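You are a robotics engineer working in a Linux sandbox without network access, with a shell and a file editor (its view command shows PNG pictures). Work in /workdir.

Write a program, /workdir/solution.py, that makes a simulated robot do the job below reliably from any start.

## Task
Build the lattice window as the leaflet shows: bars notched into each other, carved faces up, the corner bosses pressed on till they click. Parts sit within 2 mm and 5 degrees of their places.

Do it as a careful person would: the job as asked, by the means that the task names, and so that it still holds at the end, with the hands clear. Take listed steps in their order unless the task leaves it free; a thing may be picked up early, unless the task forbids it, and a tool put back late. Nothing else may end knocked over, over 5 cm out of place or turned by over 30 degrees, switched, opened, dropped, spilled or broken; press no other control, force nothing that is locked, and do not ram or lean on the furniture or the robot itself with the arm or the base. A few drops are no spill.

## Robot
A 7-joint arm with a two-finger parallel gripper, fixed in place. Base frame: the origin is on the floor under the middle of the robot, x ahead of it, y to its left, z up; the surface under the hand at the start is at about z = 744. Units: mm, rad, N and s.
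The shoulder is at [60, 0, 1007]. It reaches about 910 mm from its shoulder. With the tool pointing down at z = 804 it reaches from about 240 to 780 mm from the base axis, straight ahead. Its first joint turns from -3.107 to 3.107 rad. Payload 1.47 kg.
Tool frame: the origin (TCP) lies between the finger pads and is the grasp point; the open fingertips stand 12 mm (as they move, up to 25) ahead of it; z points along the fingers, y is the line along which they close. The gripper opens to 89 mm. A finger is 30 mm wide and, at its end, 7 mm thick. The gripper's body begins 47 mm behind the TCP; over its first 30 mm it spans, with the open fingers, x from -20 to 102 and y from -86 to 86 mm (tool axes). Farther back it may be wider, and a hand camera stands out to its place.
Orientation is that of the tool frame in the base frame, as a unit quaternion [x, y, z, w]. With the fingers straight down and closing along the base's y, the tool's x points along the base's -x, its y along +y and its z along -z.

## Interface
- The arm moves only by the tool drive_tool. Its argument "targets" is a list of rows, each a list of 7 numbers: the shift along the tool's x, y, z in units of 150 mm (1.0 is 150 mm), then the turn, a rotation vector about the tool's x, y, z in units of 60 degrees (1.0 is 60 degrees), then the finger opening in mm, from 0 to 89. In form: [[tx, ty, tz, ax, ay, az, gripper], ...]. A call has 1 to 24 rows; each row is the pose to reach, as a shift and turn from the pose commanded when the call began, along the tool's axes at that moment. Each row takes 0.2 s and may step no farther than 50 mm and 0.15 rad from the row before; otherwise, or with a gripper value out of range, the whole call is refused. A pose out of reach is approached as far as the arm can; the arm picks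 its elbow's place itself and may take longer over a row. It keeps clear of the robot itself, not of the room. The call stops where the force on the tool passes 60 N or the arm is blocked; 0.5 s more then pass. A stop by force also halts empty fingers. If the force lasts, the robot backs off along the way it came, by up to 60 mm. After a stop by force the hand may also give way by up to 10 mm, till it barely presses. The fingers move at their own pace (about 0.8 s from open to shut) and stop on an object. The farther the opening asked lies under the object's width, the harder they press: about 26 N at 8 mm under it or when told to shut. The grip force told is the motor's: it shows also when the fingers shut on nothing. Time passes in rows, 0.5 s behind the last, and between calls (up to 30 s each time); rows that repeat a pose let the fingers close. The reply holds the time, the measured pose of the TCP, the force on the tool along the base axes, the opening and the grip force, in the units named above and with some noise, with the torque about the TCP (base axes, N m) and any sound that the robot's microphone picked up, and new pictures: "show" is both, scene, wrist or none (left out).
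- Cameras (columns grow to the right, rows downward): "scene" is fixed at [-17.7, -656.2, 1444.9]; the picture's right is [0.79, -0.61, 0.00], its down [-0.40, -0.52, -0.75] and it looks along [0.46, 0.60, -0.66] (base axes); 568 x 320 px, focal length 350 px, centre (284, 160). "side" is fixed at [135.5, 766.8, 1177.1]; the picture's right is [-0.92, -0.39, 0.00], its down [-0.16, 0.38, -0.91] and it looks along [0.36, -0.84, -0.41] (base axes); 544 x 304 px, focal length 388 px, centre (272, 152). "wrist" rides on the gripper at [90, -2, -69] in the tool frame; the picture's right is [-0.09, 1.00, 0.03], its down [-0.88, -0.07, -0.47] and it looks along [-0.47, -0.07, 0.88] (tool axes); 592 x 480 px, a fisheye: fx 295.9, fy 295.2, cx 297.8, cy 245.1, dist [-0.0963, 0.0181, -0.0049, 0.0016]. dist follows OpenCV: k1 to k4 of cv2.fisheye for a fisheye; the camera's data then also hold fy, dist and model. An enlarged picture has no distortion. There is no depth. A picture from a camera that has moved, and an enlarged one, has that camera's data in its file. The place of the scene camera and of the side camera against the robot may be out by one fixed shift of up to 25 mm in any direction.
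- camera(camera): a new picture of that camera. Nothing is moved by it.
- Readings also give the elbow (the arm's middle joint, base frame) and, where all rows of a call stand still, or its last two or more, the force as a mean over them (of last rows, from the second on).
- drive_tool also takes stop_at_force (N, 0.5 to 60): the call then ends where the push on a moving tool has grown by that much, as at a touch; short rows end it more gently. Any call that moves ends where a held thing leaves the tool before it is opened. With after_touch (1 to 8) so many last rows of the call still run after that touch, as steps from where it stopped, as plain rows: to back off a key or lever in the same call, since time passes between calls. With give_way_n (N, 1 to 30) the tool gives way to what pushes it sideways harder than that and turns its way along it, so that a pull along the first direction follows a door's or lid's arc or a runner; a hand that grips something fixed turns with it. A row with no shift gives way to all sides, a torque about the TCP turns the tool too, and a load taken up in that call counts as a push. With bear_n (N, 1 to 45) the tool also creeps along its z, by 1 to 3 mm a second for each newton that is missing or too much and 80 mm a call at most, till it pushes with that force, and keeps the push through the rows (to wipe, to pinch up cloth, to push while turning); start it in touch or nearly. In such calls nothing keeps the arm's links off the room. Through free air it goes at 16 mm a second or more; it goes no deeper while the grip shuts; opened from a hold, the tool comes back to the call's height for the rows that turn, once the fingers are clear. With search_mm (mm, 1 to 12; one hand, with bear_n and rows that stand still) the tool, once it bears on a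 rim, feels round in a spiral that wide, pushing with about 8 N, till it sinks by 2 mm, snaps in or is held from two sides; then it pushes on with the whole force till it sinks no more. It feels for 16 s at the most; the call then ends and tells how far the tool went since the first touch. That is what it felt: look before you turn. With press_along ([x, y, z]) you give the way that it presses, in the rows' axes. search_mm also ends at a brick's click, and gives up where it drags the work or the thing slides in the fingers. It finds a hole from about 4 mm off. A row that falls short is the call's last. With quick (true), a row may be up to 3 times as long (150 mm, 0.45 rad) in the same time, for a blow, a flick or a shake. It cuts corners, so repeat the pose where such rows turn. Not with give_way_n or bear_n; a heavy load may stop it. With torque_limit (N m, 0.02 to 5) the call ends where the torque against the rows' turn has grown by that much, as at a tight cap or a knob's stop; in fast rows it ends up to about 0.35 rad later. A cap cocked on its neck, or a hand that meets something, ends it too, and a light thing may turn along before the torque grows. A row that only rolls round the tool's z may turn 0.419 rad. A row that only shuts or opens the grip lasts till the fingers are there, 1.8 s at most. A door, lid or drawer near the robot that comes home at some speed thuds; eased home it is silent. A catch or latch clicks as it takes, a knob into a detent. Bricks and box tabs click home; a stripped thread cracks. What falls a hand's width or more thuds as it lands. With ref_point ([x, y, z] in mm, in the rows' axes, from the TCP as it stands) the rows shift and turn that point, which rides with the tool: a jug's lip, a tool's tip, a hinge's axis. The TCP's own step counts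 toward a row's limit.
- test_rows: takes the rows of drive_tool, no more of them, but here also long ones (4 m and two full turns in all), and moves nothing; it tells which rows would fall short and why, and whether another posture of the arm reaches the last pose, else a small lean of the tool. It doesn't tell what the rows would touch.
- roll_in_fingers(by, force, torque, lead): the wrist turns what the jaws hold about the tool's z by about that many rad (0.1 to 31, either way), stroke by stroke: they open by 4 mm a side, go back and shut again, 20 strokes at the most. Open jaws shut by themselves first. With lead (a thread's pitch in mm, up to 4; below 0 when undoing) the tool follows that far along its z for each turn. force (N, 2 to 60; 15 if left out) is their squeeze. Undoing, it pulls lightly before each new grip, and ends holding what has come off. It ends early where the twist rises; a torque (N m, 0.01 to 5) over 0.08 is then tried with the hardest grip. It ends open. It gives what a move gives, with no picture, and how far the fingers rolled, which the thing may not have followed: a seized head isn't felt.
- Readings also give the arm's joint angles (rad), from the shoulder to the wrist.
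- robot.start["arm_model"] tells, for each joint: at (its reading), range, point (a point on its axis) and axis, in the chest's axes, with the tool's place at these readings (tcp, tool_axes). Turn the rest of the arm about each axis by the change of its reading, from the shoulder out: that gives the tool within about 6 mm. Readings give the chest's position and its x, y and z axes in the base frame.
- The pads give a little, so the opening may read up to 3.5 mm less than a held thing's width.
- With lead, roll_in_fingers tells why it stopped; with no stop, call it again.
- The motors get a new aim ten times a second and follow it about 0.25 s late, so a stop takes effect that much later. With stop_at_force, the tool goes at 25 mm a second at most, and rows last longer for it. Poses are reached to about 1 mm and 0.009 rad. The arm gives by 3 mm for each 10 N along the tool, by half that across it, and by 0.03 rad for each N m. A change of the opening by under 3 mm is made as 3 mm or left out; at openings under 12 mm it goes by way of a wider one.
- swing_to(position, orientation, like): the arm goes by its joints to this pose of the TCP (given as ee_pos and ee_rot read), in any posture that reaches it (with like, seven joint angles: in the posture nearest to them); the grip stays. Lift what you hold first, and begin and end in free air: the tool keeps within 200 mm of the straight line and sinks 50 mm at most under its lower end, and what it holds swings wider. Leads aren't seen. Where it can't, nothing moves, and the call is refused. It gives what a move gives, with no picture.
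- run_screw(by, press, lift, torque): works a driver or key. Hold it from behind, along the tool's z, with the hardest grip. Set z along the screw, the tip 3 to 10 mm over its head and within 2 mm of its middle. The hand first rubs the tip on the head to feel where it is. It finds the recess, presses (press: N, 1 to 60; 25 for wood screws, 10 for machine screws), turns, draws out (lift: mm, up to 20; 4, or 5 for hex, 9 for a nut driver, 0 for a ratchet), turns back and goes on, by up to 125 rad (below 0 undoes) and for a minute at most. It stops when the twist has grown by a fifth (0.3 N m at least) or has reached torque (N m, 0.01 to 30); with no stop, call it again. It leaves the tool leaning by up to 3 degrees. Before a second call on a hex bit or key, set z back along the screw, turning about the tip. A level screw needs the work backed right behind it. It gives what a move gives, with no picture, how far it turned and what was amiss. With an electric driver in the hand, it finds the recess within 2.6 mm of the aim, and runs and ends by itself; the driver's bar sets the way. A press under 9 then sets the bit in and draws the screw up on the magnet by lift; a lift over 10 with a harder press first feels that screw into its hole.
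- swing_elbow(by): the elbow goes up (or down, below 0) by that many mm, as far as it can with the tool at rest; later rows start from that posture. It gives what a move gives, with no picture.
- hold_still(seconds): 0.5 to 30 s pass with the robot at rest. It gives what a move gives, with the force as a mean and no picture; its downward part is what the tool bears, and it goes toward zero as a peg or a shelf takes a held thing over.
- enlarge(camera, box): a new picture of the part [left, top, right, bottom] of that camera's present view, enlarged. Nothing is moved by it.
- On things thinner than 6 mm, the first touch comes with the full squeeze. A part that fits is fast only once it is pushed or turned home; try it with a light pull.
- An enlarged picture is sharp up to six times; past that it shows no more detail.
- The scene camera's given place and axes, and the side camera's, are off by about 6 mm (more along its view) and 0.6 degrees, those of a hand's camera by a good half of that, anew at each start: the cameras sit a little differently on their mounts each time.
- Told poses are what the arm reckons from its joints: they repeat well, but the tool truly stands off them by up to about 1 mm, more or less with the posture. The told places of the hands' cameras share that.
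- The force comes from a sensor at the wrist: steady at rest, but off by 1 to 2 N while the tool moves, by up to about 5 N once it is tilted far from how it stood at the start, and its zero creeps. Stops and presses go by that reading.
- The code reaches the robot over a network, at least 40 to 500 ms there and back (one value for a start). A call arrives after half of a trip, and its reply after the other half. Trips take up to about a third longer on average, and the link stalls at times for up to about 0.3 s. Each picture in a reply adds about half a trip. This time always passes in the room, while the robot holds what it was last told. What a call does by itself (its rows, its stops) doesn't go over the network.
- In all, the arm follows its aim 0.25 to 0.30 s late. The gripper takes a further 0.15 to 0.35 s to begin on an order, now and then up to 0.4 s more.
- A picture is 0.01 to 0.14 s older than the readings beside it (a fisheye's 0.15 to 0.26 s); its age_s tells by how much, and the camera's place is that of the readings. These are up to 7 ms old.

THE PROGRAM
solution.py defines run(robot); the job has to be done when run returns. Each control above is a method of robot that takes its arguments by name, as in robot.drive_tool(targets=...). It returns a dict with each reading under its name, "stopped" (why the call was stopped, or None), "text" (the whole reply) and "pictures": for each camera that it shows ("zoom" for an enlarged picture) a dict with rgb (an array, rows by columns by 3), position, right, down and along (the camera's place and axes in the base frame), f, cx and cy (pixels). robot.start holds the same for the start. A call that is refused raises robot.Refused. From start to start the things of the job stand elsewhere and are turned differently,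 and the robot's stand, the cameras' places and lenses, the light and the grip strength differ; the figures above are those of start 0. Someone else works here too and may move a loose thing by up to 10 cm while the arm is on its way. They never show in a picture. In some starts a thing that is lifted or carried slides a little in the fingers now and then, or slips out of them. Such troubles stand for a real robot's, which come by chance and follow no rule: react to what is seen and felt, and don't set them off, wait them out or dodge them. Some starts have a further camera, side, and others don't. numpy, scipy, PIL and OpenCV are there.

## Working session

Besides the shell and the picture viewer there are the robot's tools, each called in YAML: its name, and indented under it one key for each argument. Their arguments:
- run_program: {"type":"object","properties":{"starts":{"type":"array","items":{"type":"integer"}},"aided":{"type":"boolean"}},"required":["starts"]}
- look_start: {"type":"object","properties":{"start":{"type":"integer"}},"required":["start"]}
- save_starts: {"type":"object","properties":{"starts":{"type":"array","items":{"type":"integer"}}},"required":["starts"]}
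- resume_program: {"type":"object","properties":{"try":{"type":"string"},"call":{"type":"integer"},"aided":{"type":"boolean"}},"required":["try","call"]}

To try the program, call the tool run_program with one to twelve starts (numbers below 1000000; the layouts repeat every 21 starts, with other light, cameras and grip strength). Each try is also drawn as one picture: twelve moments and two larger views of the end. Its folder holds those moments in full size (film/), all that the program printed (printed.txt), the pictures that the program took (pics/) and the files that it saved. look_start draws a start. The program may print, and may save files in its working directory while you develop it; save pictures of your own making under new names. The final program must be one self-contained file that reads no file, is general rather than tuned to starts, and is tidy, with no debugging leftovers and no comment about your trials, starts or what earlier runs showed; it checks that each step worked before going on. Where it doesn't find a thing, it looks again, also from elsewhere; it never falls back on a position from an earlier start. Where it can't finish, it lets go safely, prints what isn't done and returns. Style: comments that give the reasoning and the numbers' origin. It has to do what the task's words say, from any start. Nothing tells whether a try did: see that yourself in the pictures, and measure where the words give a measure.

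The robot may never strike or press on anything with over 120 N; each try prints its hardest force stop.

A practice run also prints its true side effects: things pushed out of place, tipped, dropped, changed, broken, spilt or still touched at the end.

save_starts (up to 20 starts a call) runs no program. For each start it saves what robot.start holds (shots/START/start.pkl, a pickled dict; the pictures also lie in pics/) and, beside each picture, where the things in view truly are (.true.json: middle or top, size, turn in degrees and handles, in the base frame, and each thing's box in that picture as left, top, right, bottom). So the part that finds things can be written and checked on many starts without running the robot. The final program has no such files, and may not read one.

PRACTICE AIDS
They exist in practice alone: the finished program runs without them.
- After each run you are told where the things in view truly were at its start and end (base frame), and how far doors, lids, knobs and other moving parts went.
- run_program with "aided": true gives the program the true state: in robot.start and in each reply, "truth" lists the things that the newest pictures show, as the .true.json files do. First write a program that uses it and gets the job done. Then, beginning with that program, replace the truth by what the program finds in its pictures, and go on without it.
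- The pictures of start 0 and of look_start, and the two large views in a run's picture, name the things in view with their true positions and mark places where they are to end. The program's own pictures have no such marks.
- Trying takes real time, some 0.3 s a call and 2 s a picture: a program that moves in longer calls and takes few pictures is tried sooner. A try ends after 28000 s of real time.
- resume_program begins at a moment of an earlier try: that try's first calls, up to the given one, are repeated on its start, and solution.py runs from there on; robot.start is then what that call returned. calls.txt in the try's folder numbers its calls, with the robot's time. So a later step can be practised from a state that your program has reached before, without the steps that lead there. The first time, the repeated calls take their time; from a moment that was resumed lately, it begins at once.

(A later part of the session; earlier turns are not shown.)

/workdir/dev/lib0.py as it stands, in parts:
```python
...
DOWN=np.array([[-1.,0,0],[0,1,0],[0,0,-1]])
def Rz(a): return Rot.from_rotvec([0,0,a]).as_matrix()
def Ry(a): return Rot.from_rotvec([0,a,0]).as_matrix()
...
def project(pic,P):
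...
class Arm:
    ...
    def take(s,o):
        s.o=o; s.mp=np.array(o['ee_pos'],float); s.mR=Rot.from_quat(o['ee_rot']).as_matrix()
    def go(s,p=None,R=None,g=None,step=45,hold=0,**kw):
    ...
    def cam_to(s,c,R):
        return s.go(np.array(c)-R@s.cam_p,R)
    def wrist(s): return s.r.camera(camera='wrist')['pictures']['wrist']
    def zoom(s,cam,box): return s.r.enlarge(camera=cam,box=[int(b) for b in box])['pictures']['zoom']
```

```bash
cd /workdir; ls runs/002_start0 runs/002_start0/*/; cat runs/002_start0/calls.txt
```

```text
runs/002_start0:
calls.txt
film
film.png
pics
printed.txt
solution.py

runs/002_start0/film/:
00_0s.png
01_0s.png
02_0s.png
03_0s.png
04_0s.png
05_0s.png
06_5s.png
07_5s.png
08_5s.png
09_5s.png
10_5s.png
11_5s.png

runs/002_start0/pics/:
000_scene.json
000_scene.png
000_side.json
000_side.png
000_wrist.json
000_wrist.png
001_zoom.json
001_zoom.png
003_wrist.json
003_wrist.png
004_zoom.json
004_zoom.png
005_zoom.json
005_zoom.png
006_zoom.json
006_zoom.png
007_zoom.json
007_zoom.png
009_wrist.json
009_wrist.png
010_zoom.json
010_zoom.png
1 0.1 s enlarge
2 2.5 s drive_tool
3 2.6 s camera
4 2.7 s enlarge
5 2.8 s enlarge
6 2.9 s enlarge
7 3.0 s enlarge
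8 4.5 s drive_tool
9 4.6 s camera
10 4.7 s enlarge
```

View /workdir/runs/002_start0/film.png

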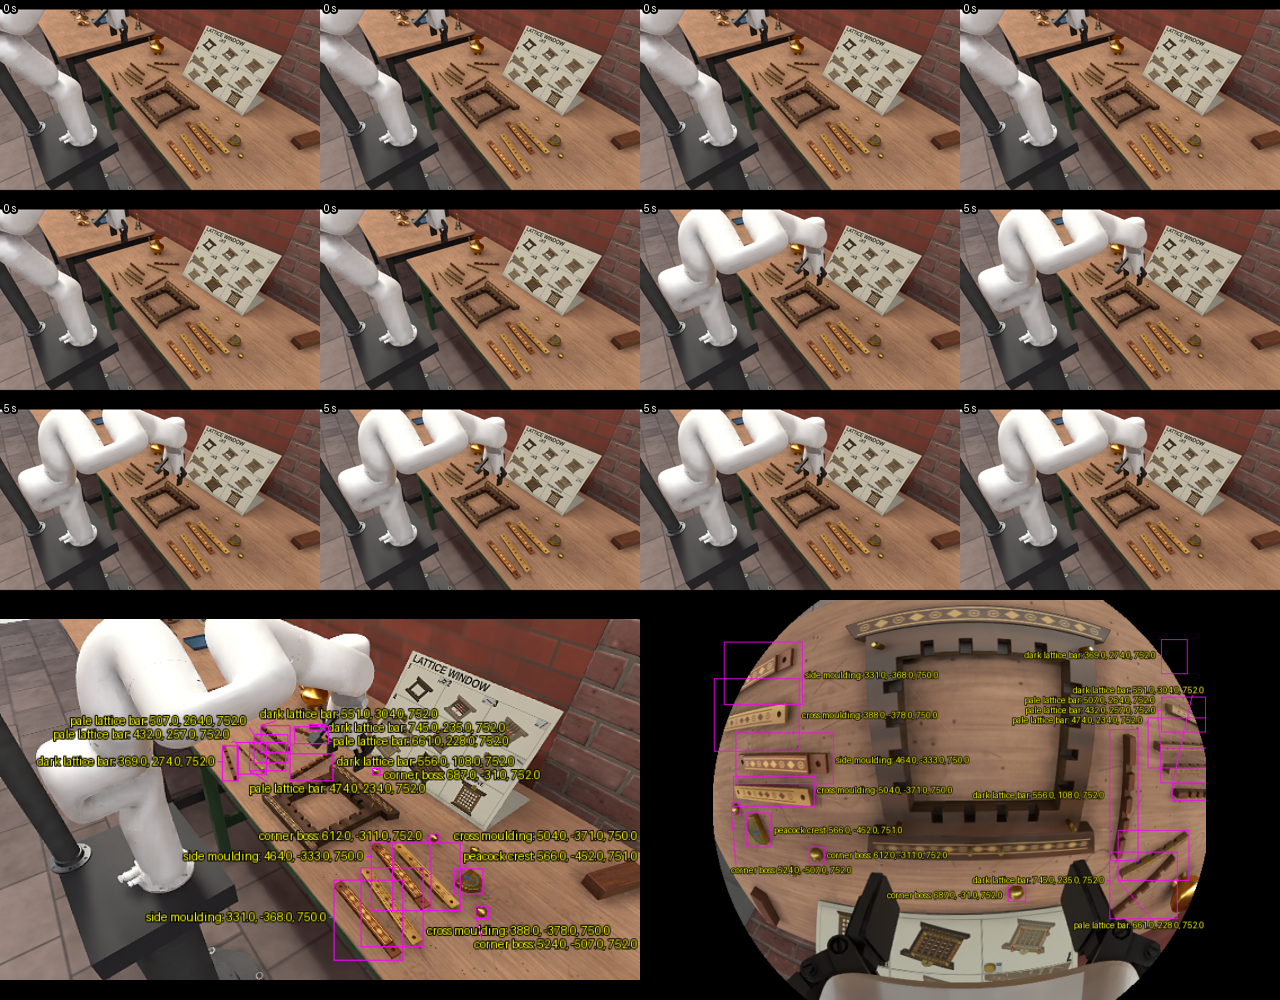

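```bash
cd /workdir; cat > dev/mont.py <<'EOF'
import sys
from PIL import Image
out,cols=sys.argv[1],int(sys.argv[2]); ims=[Image.open(f).convert('RGB') for f in sys.argv[3:]]
w=max(i.size[0] for i in ims);h=max(i.size[1] for i in ims)
M=Image.new('RGB',(w*cols,h*((len(ims)+cols-1)//cols)))
for i,im in enumerate(ims): M.paste(im,((i%cols)*w,(i//cols)*h))
M.save(out)
EOF
P=runs/002_start0/pics; python3 dev/mont.py pics/a.png 2 $P/001_zoom.png $P/003_wrist.png $P/004_zoom.png $P/010_zoom.png
```

```text
(no output)
```

View /workdir/pics/a.png

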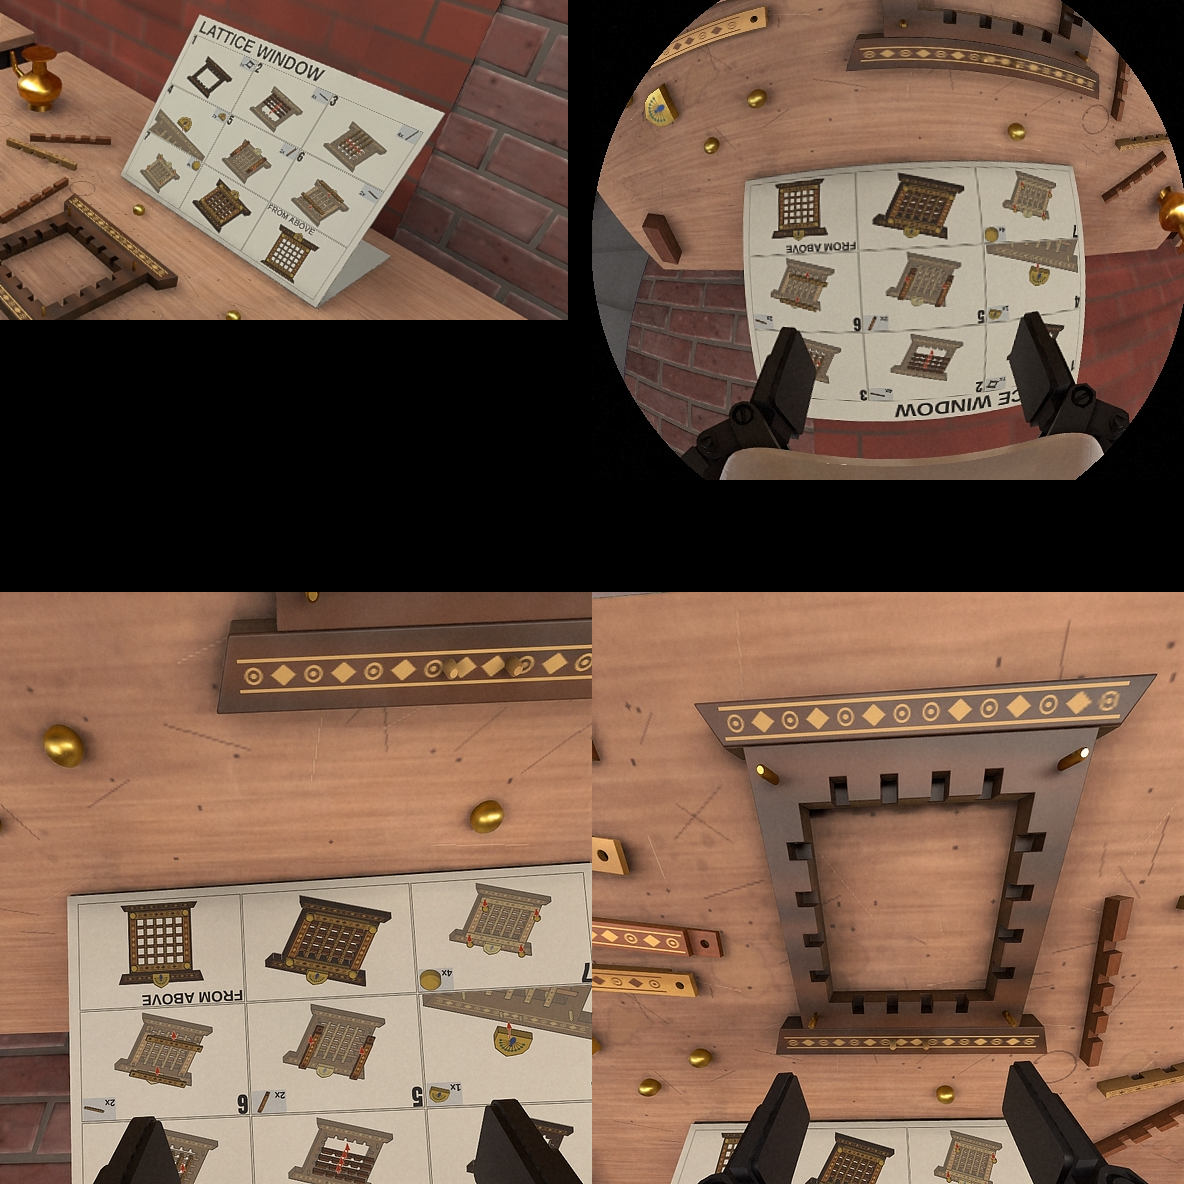

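```bash
cd /workdir; cat >> dev/lib0.py <<'EOF'
    def campic(s):
        w=dict(s.r.start['pictures'].get('wrist') or s.w0); C=s.mR@s.cam_R
        w.update(position=s.mp+s.mR@s.cam_p,right=C[:,0],down=C[:,1],along=C[:,2]); return w
    def zoom_at(s,P,half):
        w=s.campic(); u=project(w,P); h=half/np.linalg.norm(np.array(P)-w['position'])*w['f']
        return s.zoom('wrist',[max(0,u[0]-h),max(0,u[1]-h),min(591,u[0]+h),min(479,u[1]+h)])
    def look(s,P,half,dist,R):
        al=R@s.cam_R[:,2]
        s.cam_to(np.array(P)-al*dist,R); s.take(s.r.hold_still(seconds=0.5)); return s.zoom_at(P,half)
EOF
cat dev/lib0.py > solution.py; cat >> solution.py <<'EOF'
def run(robot):
    a=Arm(robot)
    o=a.go([620,-170,1000],Ry(-0.5)@DOWN)
    for box in ([160,165,270,255],[275,165,385,250],[385,165,490,245],[385,230,490,320],[275,250,385,335],[160,250,270,335]):
        robot.enlarge(camera='wrist',box=box)
    o=a.go([640,-170,1090],Ry(-0.7)@DOWN)
    a.wrist()
    for y in (0,-130,-260): a.zoom_at([850,y,950],75)
    a.go([520,-80,1000],DOWN)
    a.look([566,-452,751],45,220,Ry(0.45)@DOWN)
    a.look([566,-452,751],45,250,Ry(-0.6)@DOWN)
    a.look([612,-311,752],25,250,Ry(-0.7)@DOWN)
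    a.look([480,-350,752],110,250,Ry(0.4)@DOWN)
    a.look([480,-280,752],60,250,Ry(-0.6)@DOWN)
    a.go([520,-80,1000],DOWN)
    a.look([490,260,752],110,250,Ry(0.4)@DOWN)
    a.look([490,260,752],110,250,Ry(-0.6)@DOWN)
    a.look([661,228,752],110,250,Ry(-0.6)@DOWN)
    a.look([620,-100,765],50,250,Ry(-0.6)@DOWN)
EOF
```

```text
(no output)
```

run_program:
  starts: [0]

```text
start 0: the program ran to its end; ended at 41 s after 41 calls; force stops 0; side effects: none; picture: runs/003_start0/film.png
truly, at the start (base frame, mm): dark lattice bar middle [369.0, 274.0, 752.0], turned -107.0 degrees; pale lattice bar middle [432.0, 257.0, 752.0], turned 87.0 degrees; dark lattice bar middle [556.0, 108.0, 752.0], turned 8.0 degrees; pale lattice bar middle [507.0, 264.0, 752.0], turned -88.0 degrees; dark lattice bar middle [551.0, 304.0, 752.0], turned 88.0 degrees; pale lattice bar middle [474.0, 234.0, 752.0], turned -86.0 degrees; dark lattice bar middle [745.0, 235.0, 752.0], turned -43.0 degrees; pale lattice bar middle [661.0, 228.0, 752.0], turned -73.0 degrees; side moulding middle [331.0, -368.0, 750.0], turned 84.0 degrees; cross moulding middle [388.0, -378.0, 750.0], turned -103.0 degrees; side moulding middle [464.0, -333.0, 750.0], turned -101.0 degrees; cross moulding middle [504.0, -371.0, 750.0], turned -99.0 degrees; peacock crest middle [566.0, -452.0, 751.0], turned -179.0 degrees; corner boss middle [524.0, -507.0, 752.0], turned 175.0 degrees; corner boss middle [687.0, -31.0, 752.0], turned 81.0 degrees; corner boss middle [612.0, -311.0, 752.0], turned -23.0 degrees
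truly, at the end (base frame, mm): dark lattice bar middle [369.0, 274.0, 752.0], turned -107.0 degrees; pale lattice bar middle [432.0, 257.0, 752.0], turned 87.0 degrees; dark lattice bar middle [556.0, 108.0, 752.0], turned 8.0 degrees; pale lattice bar middle [507.0, 264.0, 752.0], turned -88.0 degrees; dark lattice bar middle [551.0, 304.0, 752.0], turned 88.0 degrees; pale lattice bar middle [474.0, 234.0, 752.0], turned -86.0 degrees; dark lattice bar middle [745.0, 235.0, 752.0], turned -43.0 degrees; pale lattice bar middle [661.0, 228.0, 752.0], turned -73.0 degrees; side moulding middle [331.0, -368.0, 750.0], turned 84.0 degrees; cross moulding middle [388.0, -378.0, 750.0], turned -103.0 degrees; side moulding middle [464.0, -333.0, 750.0], turned -101.0 degrees; cross moulding middle [504.0, -371.0, 750.0], turned -99.0 degrees; peacock crest middle [566.0, -452.0, 751.0], turned -179.0 degrees; corner boss middle [524.0, -507.0, 752.0], turned 175.0 degrees; corner boss middle [687.0, -31.0, 752.0], turned 81.0 degrees; corner boss middle [612.0, -311.0, 752.0], turned -23.0 degrees
```

```bash
cd /workdir; P=runs/003_start0/pics; ls $P/*zoom.png | tr '\n' ' '; python3 dev/mont.py pics/a.png 3 $(ls $P/*zoom.png | head -9); python3 -c "
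from PIL import Image
Image.open('pics/a.png').rotate(180).save('pics/a.png')"; python3 dev/mont.py pics/b.png 3 $(ls $P/*zoom.png | tail -9)
```

```text
runs/003_start0/pics/002_zoom.png runs/003_start0/pics/003_zoom.png runs/003_start0/pics/004_zoom.png runs/003_start0/pics/005_zoom.png runs/003_start0/pics/006_zoom.png runs/003_start0/pics/007_zoom.png runs/003_start0/pics/010_zoom.png runs/003_start0/pics/011_zoom.png runs/003_start0/pics/012_zoom.png runs/003_start0/pics/017_zoom.png runs/003_start0/pics/021_zoom.png runs/003_start0/pics/024_zoom.png runs/003_start0/pics/028_zoom.png runs/003_start0/pics/031_zoom.png runs/003_start0/pics/036_zoom.png runs/003_start0/pics/040_zoom.png runs/003_start0/pics/043_zoom.png runs/003_start0/pics/047_zoom.png 
```

View /workdir/pics/a.png

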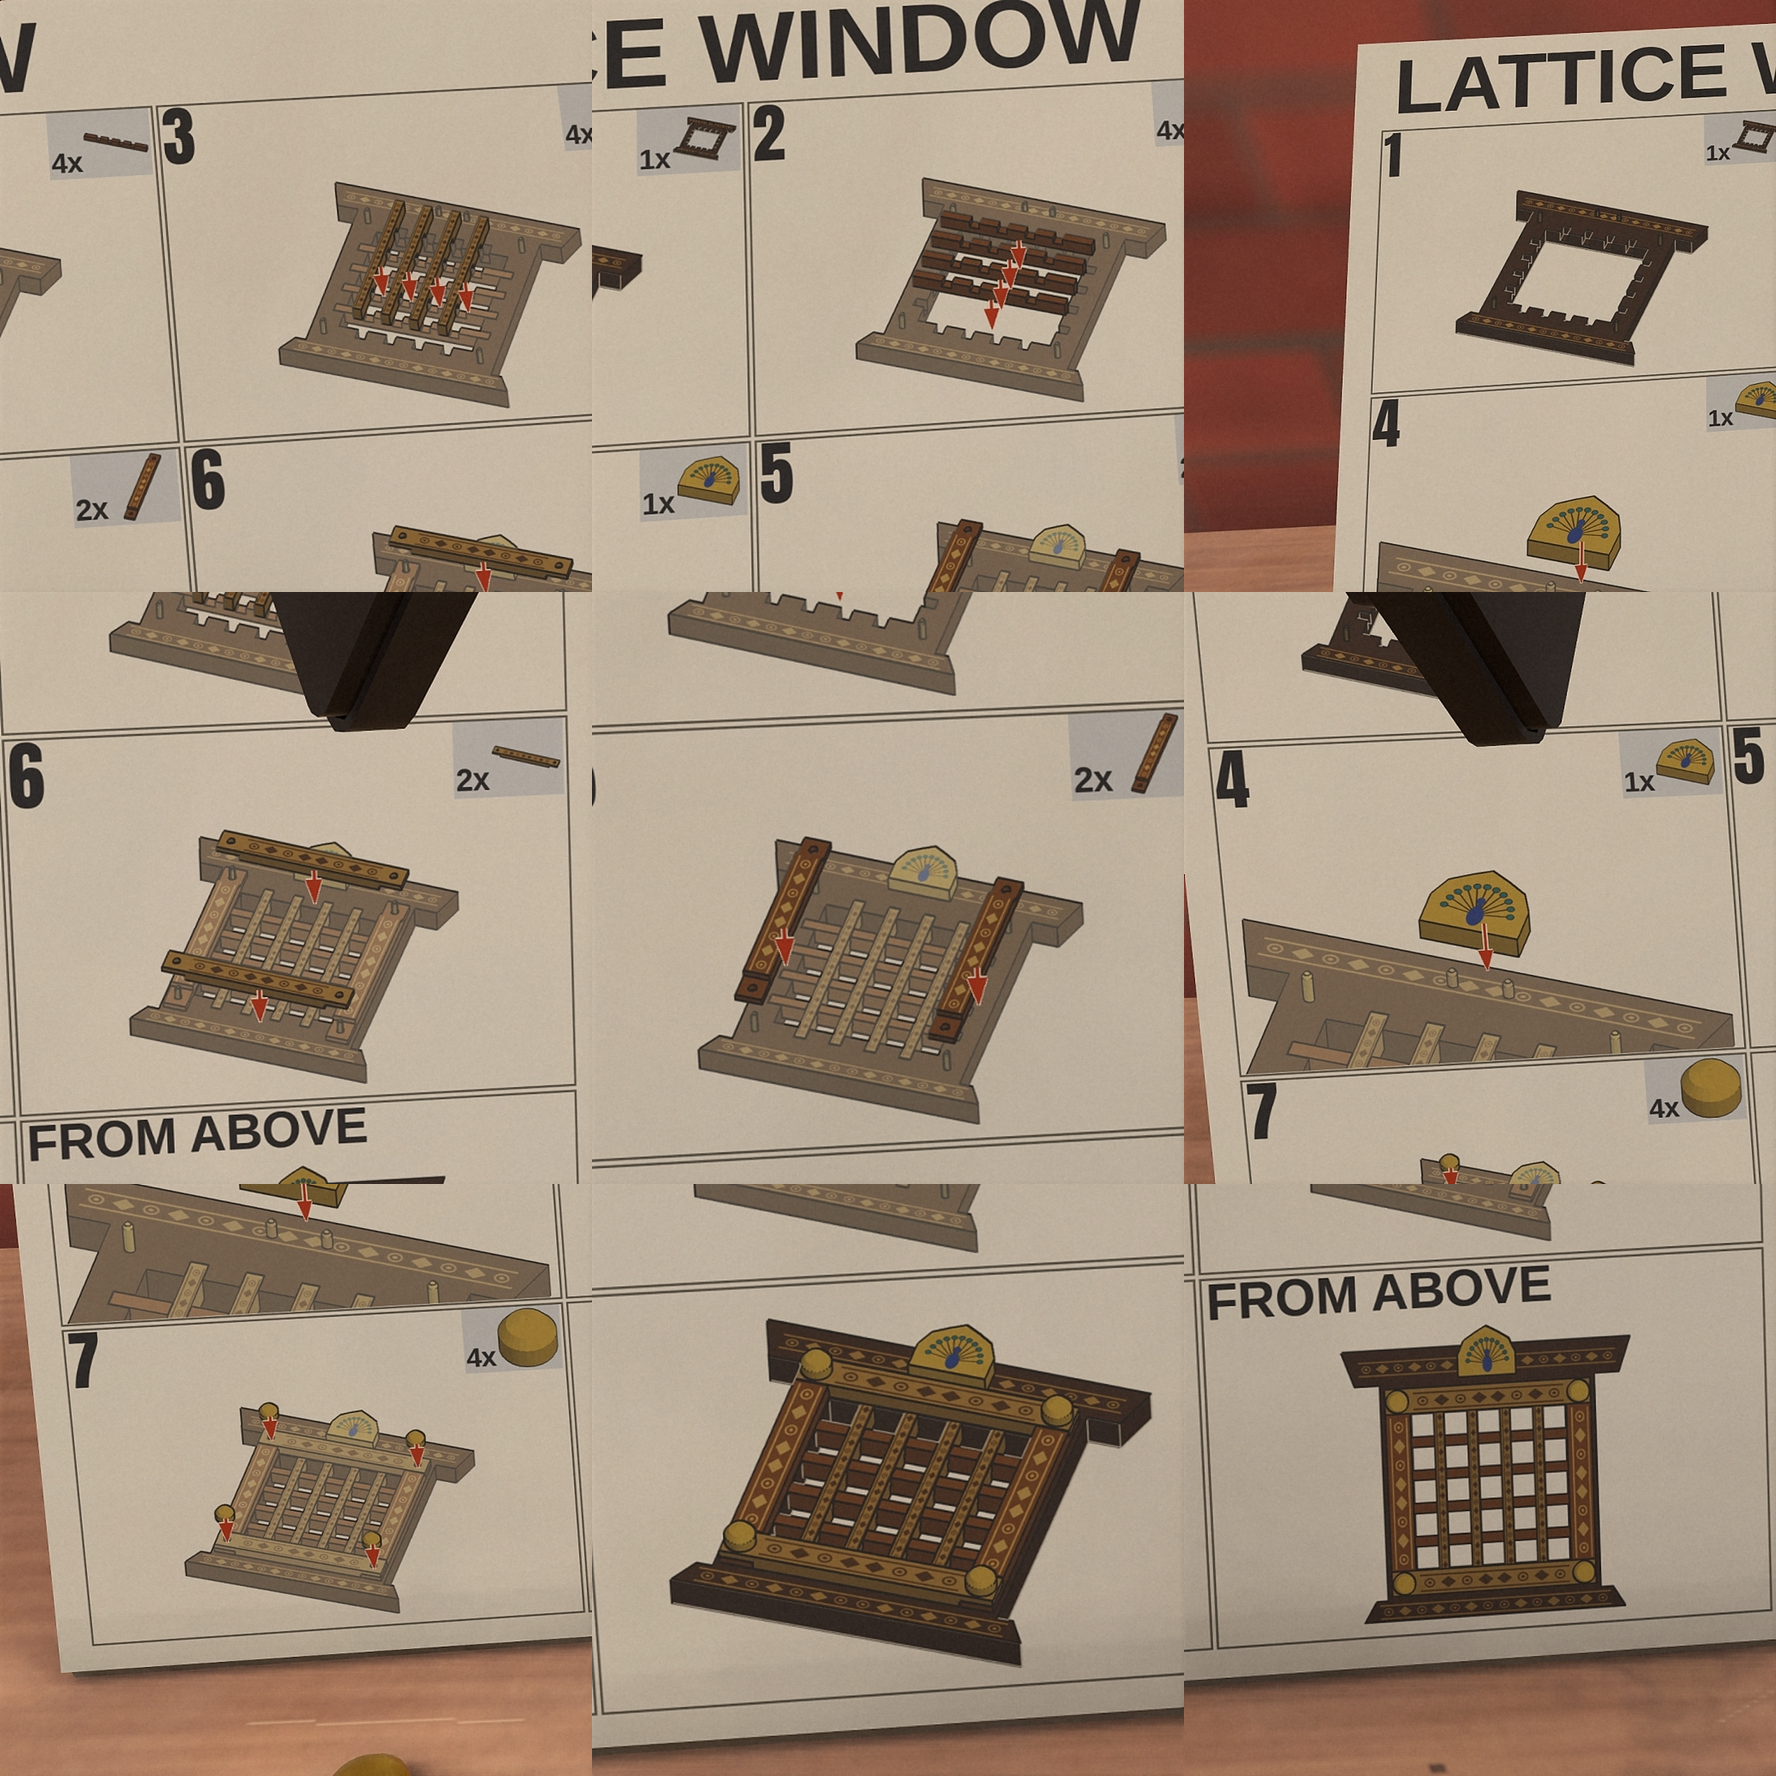

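View /workdir/pics/b.png

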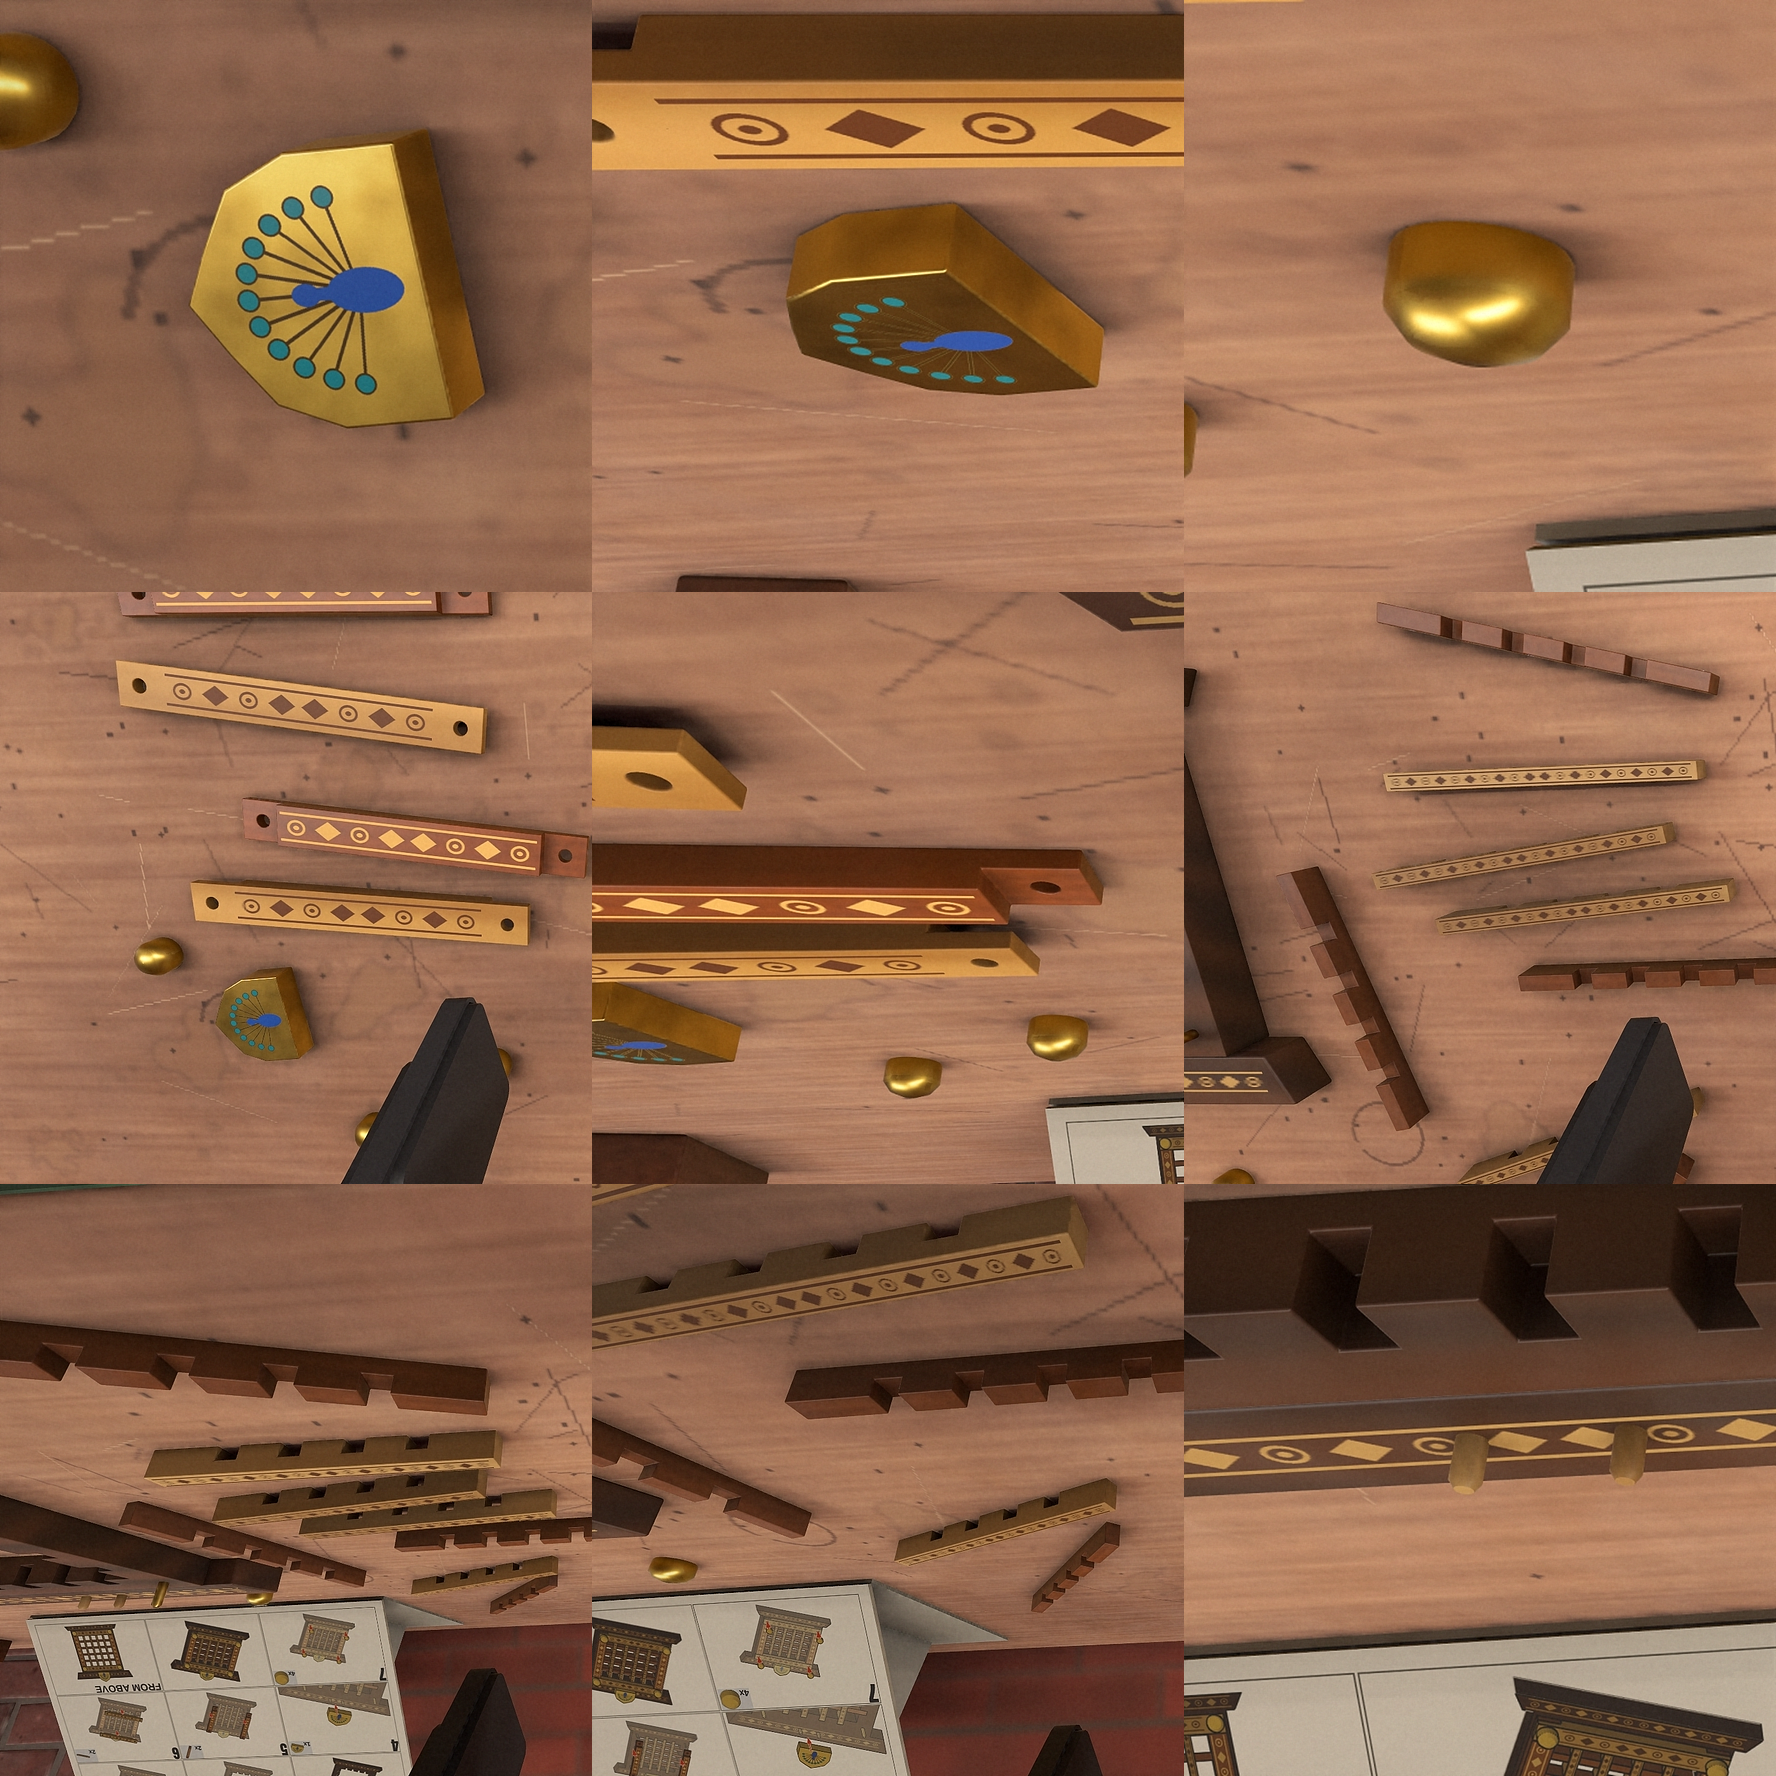

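```bash
cd /workdir
python3 -c "
import pickle, json, glob, numpy as np
from scipy.spatial.transform import Rotation as Rot
np.set_printoptions(precision=2,suppress=True,linewidth=200)
A=[]
for s in range(20):
    d=pickle.load(open(f'shots/{s}/start.pkl','rb'))
    R=Rot.from_quat(d['ee_rot']).as_matrix(); w=d['pictures']['wrist']
    th={}
    for f in glob.glob(f'shots/{s}/pics/*.true.json'):
        for t in json.load(open(f))['things']: th[(t['name'],tuple(t['centre']))]=t
    c=np.array([t['centre'] for t in th.values()]); r=np.hypot(c[:,0]-60,c[:,1])
    print(s,R.T@(w['position']-d['ee_pos']),R.T@w['along'],R.T@w['right'],w['f'],w['rgb'].shape[:2],'x',c[:,0].min(),c[:,0].max(),'y',c[:,1].min(),c[:,1].max(),'r',r.min().round(),r.max().round(),[t['yaw'] for t in th.values() if 'crest' in t['name']])
"
cat dev/lib0.py > solution.py; cat >> solution.py <<'EOF'
OUT=Rz(np.pi)@DOWN
def run(robot):
    np.set_printoptions(precision=3,suppress=True,linewidth=200)
    a=Arm(robot)
    def rep(tag):
        o=a.o; print(tag,o['t'],'err',a.mp-a.p,Rot.from_matrix(a.mR@a.R.T).as_rotvec(),'F',o['wrist_force'],'op',o['opening'],'q',o['joint angles'])
    a.go([450,100,1000],Rz(np.pi/2)@OUT); rep('turn')
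    a.go([450,0,1000],OUT); rep('turn')
    C=np.array([495,-85,768.])
    for yaw,tilt,dist in [(0,0.45,330),(0,0,330),(1.2,0.3,330),(2.3,0.1,330),(1.5,-0.3,330),(-1.2,0.3,330),(-2.6,0.1,330),(-1.6,-0.3,330)]:
        if abs(yaw+1.2)<1e-6: a.go([480,-80,1050],OUT)
        a.look(C,160,dist,Rz(yaw)@OUT@Ry(tilt)); rep('look')
    for P,yaw in [([590,0,768],-1.6),([590,-170,768],-1.6),([400,-170,768],-1.6),([400,0,768],-1.6),([400,0,768],0),([400,-170,768],0),([400,-170,768],1.6),([400,0,768],1.6),([590,0,768],1.6),([590,-170,768],1.6),([610,-90,768],2.4)]:
        a.look(P,75,200,Rz(yaw)@OUT); rep('look')
    a.go([400,110,900],Rz(1.57)@OUT)
    a.go([400,110,800]); rep('low')
    for k in range(3):
        a.take(robot.hold_still(seconds=0.5)); rep('hold')
    for d in ([0.3,0,0],[0.3,0,0],[0.3,0,0],[-0.3,0,0],[-0.3,0,0],[-0.3,0,0],[0,0.3,0],[0,0.3,0],[0,0.3,0],[0,-0.3,0],[0,-0.3,0],[0,-0.3,0]):
        a.go(a.p+d); rep(str(d))
    for g in (89,70,56,40,24,10,0):
        a.go([400,110,780],g=g); a.go(hold=3); rep('g')
        o=a.go([400,110,750],step=2,stop_at_force=5); print(o['text'] if g==89 else ''); print(g,a.mp,o['wrist_force'])
        a.take(robot.hold_still(seconds=0.5)); print(g,a.mp,a.o['wrist_force'])
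        a.go([400,110,780]); rep('up')
        a.wrist()
EOF
```

```text
0 [ 90.5  -1.9 -68.7] [-0.47 -0.07  0.88] [-0.09  1.    0.02] 295.9 (480, 592) x 331.0 745.0 y -507.0 304.0 r 413.0 724.0 [-179.0]
1 [ 94.19   4.89 -68.6 ] [-0.52  0.    0.86] [0.04 1.   0.02] 310.4 (480, 592) x 303.0 807.0 y -496.0 237.0 r 395.0 769.0 [1.0]
2 [ 85.21   6.13 -64.3 ] [-0.49  0.06  0.87] [-0.04  1.   -0.09] 320.7 (480, 592) x 290.0 744.0 y -374.0 343.0 r 276.0 763.0 [-66.0]
3 [ 90.1   -0.88 -68.2 ] [-0.53  0.03  0.85] [0.07 1.   0.  ] 298.6 (480, 592) x 360.0 742.0 y -424.0 310.0 r 303.0 757.0 [-9.0]
4 [ 91.1   6.  -65.5] [-0.59 -0.    0.81] [-0.04  1.   -0.02] 285.0 (480, 592) x 226.0 819.0 y -495.0 187.0 r 334.0 771.0 [156.0]
5 [ 90.38   0.92 -62.88] [-0.45 -0.02  0.89] [-0.06  1.   -0.  ] 310.0 (480, 592) x 396.0 755.0 y -446.0 345.0 r 419.0 795.0 [-70.0]
6 [ 89.5  -1.1 -68.5] [-0.49 -0.03  0.87] [-0.04  1.    0.01] 296.2 (480, 592) x 271.0 676.0 y -334.0 431.0 r 397.0 703.0 [153.0]
7 [ 91.5  -1.1 -64.7] [-0.48 -0.03  0.87] [-0.08  1.   -0.01] 286.1 (480, 592) x 368.0 782.0 y -326.0 361.0 r 311.0 805.0 [21.0]
8 [ 84.81  -5.53 -64.  ] [-0.49  0.05  0.87] [-0.02  1.   -0.07] 298.2 (480, 592) x 365.0 775.0 y -305.0 423.0 r 432.0 829.0 [-72.0]
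9 [ 91.45  -5.68 -68.78] [-0.53 -0.04  0.85] [-0.01  1.    0.05] 290.9 (480, 592) x 381.0 822.0 y -335.0 460.0 r 441.0 834.0 [146.0]
10 [ 91.5    1.26 -68.1 ] [-0.57  0.06  0.82] [0.11 0.99 0.  ] 290.1 (480, 592) x 344.0 808.0 y -517.0 245.0 r 348.0 758.0 [138.0]
11 [ 88.89  -3.98 -66.3 ] [-0.55 -0.05  0.83] [-0.05  1.    0.02] 285.6 (480, 592) x 350.0 737.0 y -450.0 312.0 r 298.0 751.0 [145.0]
12 [ 93.79   3.76 -64.11] [-0.5  -0.04  0.86] [-0.02  1.    0.04] 291.2 (480, 592) x 386.0 777.0 y -423.0 265.0 r 392.0 779.0 [-85.0]
13 [ 88.81  -5.66 -66.49] [-0.56  0.03  0.83] [-0.05  1.   -0.08] 298.0 (480, 592) x 362.0 896.0 y -490.0 330.0 r 451.0 863.0 [76.0]
14 [ 85.61   4.73 -64.4 ] [-0.54  0.02  0.84] [0.06 1.   0.02] 282.1 (480, 592) x 309.0 718.0 y -441.0 345.0 r 317.0 743.0 [35.0]
15 [ 93.73   0.22 -66.61] [-0.49  0.03  0.87] [-0.05  1.   -0.06] 306.9 (480, 592) x 326.0 842.0 y -572.0 243.0 r 446.0 796.0 [5.0]
16 [ 90.01  -3.82 -65.6 ] [-0.47  0.03  0.88] [-0.04  1.   -0.06] 287.0 (480, 592) x 333.0 746.0 y -419.0 407.0 r 413.0 798.0 [-85.0]
17 [ 87.4   3.4 -63.4] [-0.58 -0.05  0.81] [-0.01  1.    0.06] 292.0 (480, 592) x 313.0 756.0 y -299.0 468.0 r 390.0 758.0 [63.0]
18 [ 95.2    1.64 -68.8 ] [-0.57  0.    0.82] [0.05 1.   0.03] 326.9 (480, 592) x 273.0 790.0 y -610.0 123.0 r 383.0 777.0 [-176.0]
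19 [ 94.13  -4.47 -67.39] [-0.54  0.04  0.84] [-0.06  0.99 -0.09] 318.5 (480, 592) x 330.0 760.0 y -213.0 469.0 r 283.0 750.0 [-113.0]
```

run_program:
  starts: [0]

```text
start 0: the program ran to its end; ended at 135 s after 119 calls; force stops 0; side effects: none; picture: runs/004_start0/film.png
truly, at the start (base frame, mm): dark lattice bar middle [369.0, 274.0, 752.0], turned -107.0 degrees; pale lattice bar middle [432.0, 257.0, 752.0], turned 87.0 degrees; dark lattice bar middle [556.0, 108.0, 752.0], turned 8.0 degrees; pale lattice bar middle [507.0, 264.0, 752.0], turned -88.0 degrees; dark lattice bar middle [551.0, 304.0, 752.0], turned 88.0 degrees; pale lattice bar middle [474.0, 234.0, 752.0], turned -86.0 degrees; dark lattice bar middle [745.0, 235.0, 752.0], turned -43.0 degrees; pale lattice bar middle [661.0, 228.0, 752.0], turned -73.0 degrees; side moulding middle [331.0, -368.0, 750.0], turned 84.0 degrees; cross moulding middle [388.0, -378.0, 750.0], turned -103.0 degrees; side moulding middle [464.0, -333.0, 750.0], turned -101.0 degrees; cross moulding middle [504.0, -371.0, 750.0], turned -99.0 degrees; peacock crest middle [566.0, -452.0, 751.0], turned -179.0 degrees; corner boss middle [524.0, -507.0, 752.0], turned 175.0 degrees; corner boss middle [687.0, -31.0, 752.0], turned 81.0 degrees; corner boss middle [612.0, -311.0, 752.0], turned -23.0 degrees
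truly, at the end (base frame, mm): dark lattice bar middle [369.0, 274.0, 752.0], turned -107.0 degrees; pale lattice bar middle [432.0, 257.0, 752.0], turned 87.0 degrees; dark lattice bar middle [556.0, 108.0, 752.0], turned 8.0 degrees; pale lattice bar middle [507.0, 264.0, 752.0], turned -88.0 degrees; dark lattice bar middle [551.0, 304.0, 752.0], turned 88.0 degrees; pale lattice bar middle [474.0, 234.0, 752.0], turned -86.0 degrees; dark lattice bar middle [745.0, 235.0, 752.0], turned -43.0 degrees; pale lattice bar middle [661.0, 228.0, 752.0], turned -73.0 degrees; side moulding middle [331.0, -368.0, 750.0], turned 84.0 degrees; cross moulding middle [388.0, -378.0, 750.0], turned -103.0 degrees; side moulding middle [464.0, -333.0, 750.0], turned -101.0 degrees; cross moulding middle [504.0, -371.0, 750.0], turned -99.0 degrees; peacock crest middle [566.0, -452.0, 751.0], turned -179.0 degrees; corner boss middle [524.0, -507.0, 752.0], turned 175.0 degrees; corner boss middle [687.0, -31.0, 752.0], turned 81.0 degrees; corner boss middle [612.0, -311.0, 752.0], turned -23.0 degrees
0.159, 0.026, 0.469, 2.656, -0.024, 0.463, -1.234]
g 103.8 err [-0.4  0.8 -0.1] [0. 0. 0.] F [-0.2, -0.2, 0.1] op 56.0 q [-0.159, 0.026, 0.469, 2.656, -0.026, 0.463, -1.234]
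STOP stopped in row 9: the force on the tool changed by as much as was asked; the commanded pose now lies on the row's line, as far along as the tool got

56 [399.5 110.3 766. ] [-0.1, 0.1, 0.5]
56 [399.4 110.3 766. ] [-0.1, 0.0, 0.4]
up 108.1 err [ 0.2 -0.3  0.5] [0. 0. 0.] F [-0.2, 0.0, -0.2] op 56.0 q [-0.161, 0.023, 0.469, 2.656, -0.023, 0.463, -1.239]
g 110.8 err [-0.1 -0.3  0.2] [0. 0. 0.] F [-0.2, -0.1, 0.1] op 40.0 q [-0.161, 0.024, 0.468, 2.656, -0.024, 0.463, -1.237]
STOP stopped in row 9: the force on the tool changed by as much as was asked; the commanded pose now lies on the row's line, as far along as the tool got

40 [399.7 109.7 768.3] [-0.6, -0.1, 1.8]
40 [399.8 109.7 768.3] [-0.3, -0.1, 0.5]
up 115.0 err [0.6 0.6 0.1] [0. 0. 0.] F [0.0, -0.1, -0.3] op 40.0 q [-0.159, 0.026, 0.468, 2.655, -0.026, 0.463, -1.234]
g 117.7 err [0.6 0.7 0. ] [0. 0. 0.] F [-0.2, -0.3, -0.3] op 24.0 q [-0.159, 0.026, 0.468, 2.655, -0.026, 0.463, -1.234]
STOP stopped in row 7: the force on the tool changed by as much as was asked; the commanded pose now lies on the row's line, as far along as the tool got

24 [400.4 110.4 769.3] [0.2, 0.0, 0.4]
24 [400.4 110.4 769.3] [0.1, 0.0, 0.1]
up 121.6 err [-0.2  0.  -0.2] [0.    0.    0.001] F [0.0, 0.0, -0.2] op 24.0 q [-0.159, 0.026, 0.468, 2.658, -0.024, 0.461, -1.237]
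g 124.3 err [ 0.1 -0.1 -0.1] [0. 0. 0.] F [0.0, -0.2, -0.1] op 10.0 q [-0.159, 0.026, 0.468, 2.656, -0.026, 0.461, -1.237]
STOP stopped in row 7: the force on the tool changed by as much as was asked; the commanded pose now lies on the row's line, as far along as the tool got

10 [399.9 109.6 769.2] [0.0, -0.4, 0.7]
10 [399.9 109.7 769.2] [0.1, -0.3, 0.2]
up 128.3 err [-0.3 -0.3  0.1] [-0.    -0.003 -0.   ] F [-0.2, -0.1, -0.3] op 10.0 q [-0.159, 0.024, 0.466, 2.658, -0.024, 0.461, -1.237]
g 131.0 err [-0.2 -0.3  0. ] [-0.    -0.003 -0.   ] F [-0.1, -0.1, -0.4] op 0.0 q [-0.159, 0.024, 0.466, 2.658, -0.026, 0.461, -1.237]
STOP stopped in row 8: the force on the tool changed by as much as was asked; the commanded pose now lies on the row's line, as far along as the tool got

0 [400.  110.2 768.4] [-0.2, 0.0, -0.1]
0 [400.  110.2 768.4] [-0.3, -0.2, 0.1]
up 135.0 err [-0.2  0.   0.2] [-0.    -0.003 -0.   ] F [0.0, -0.2, -0.2] op 0.0 q [-0.157, 0.023, 0.466, 2.658, -0.023, 0.461, -1.239]
```

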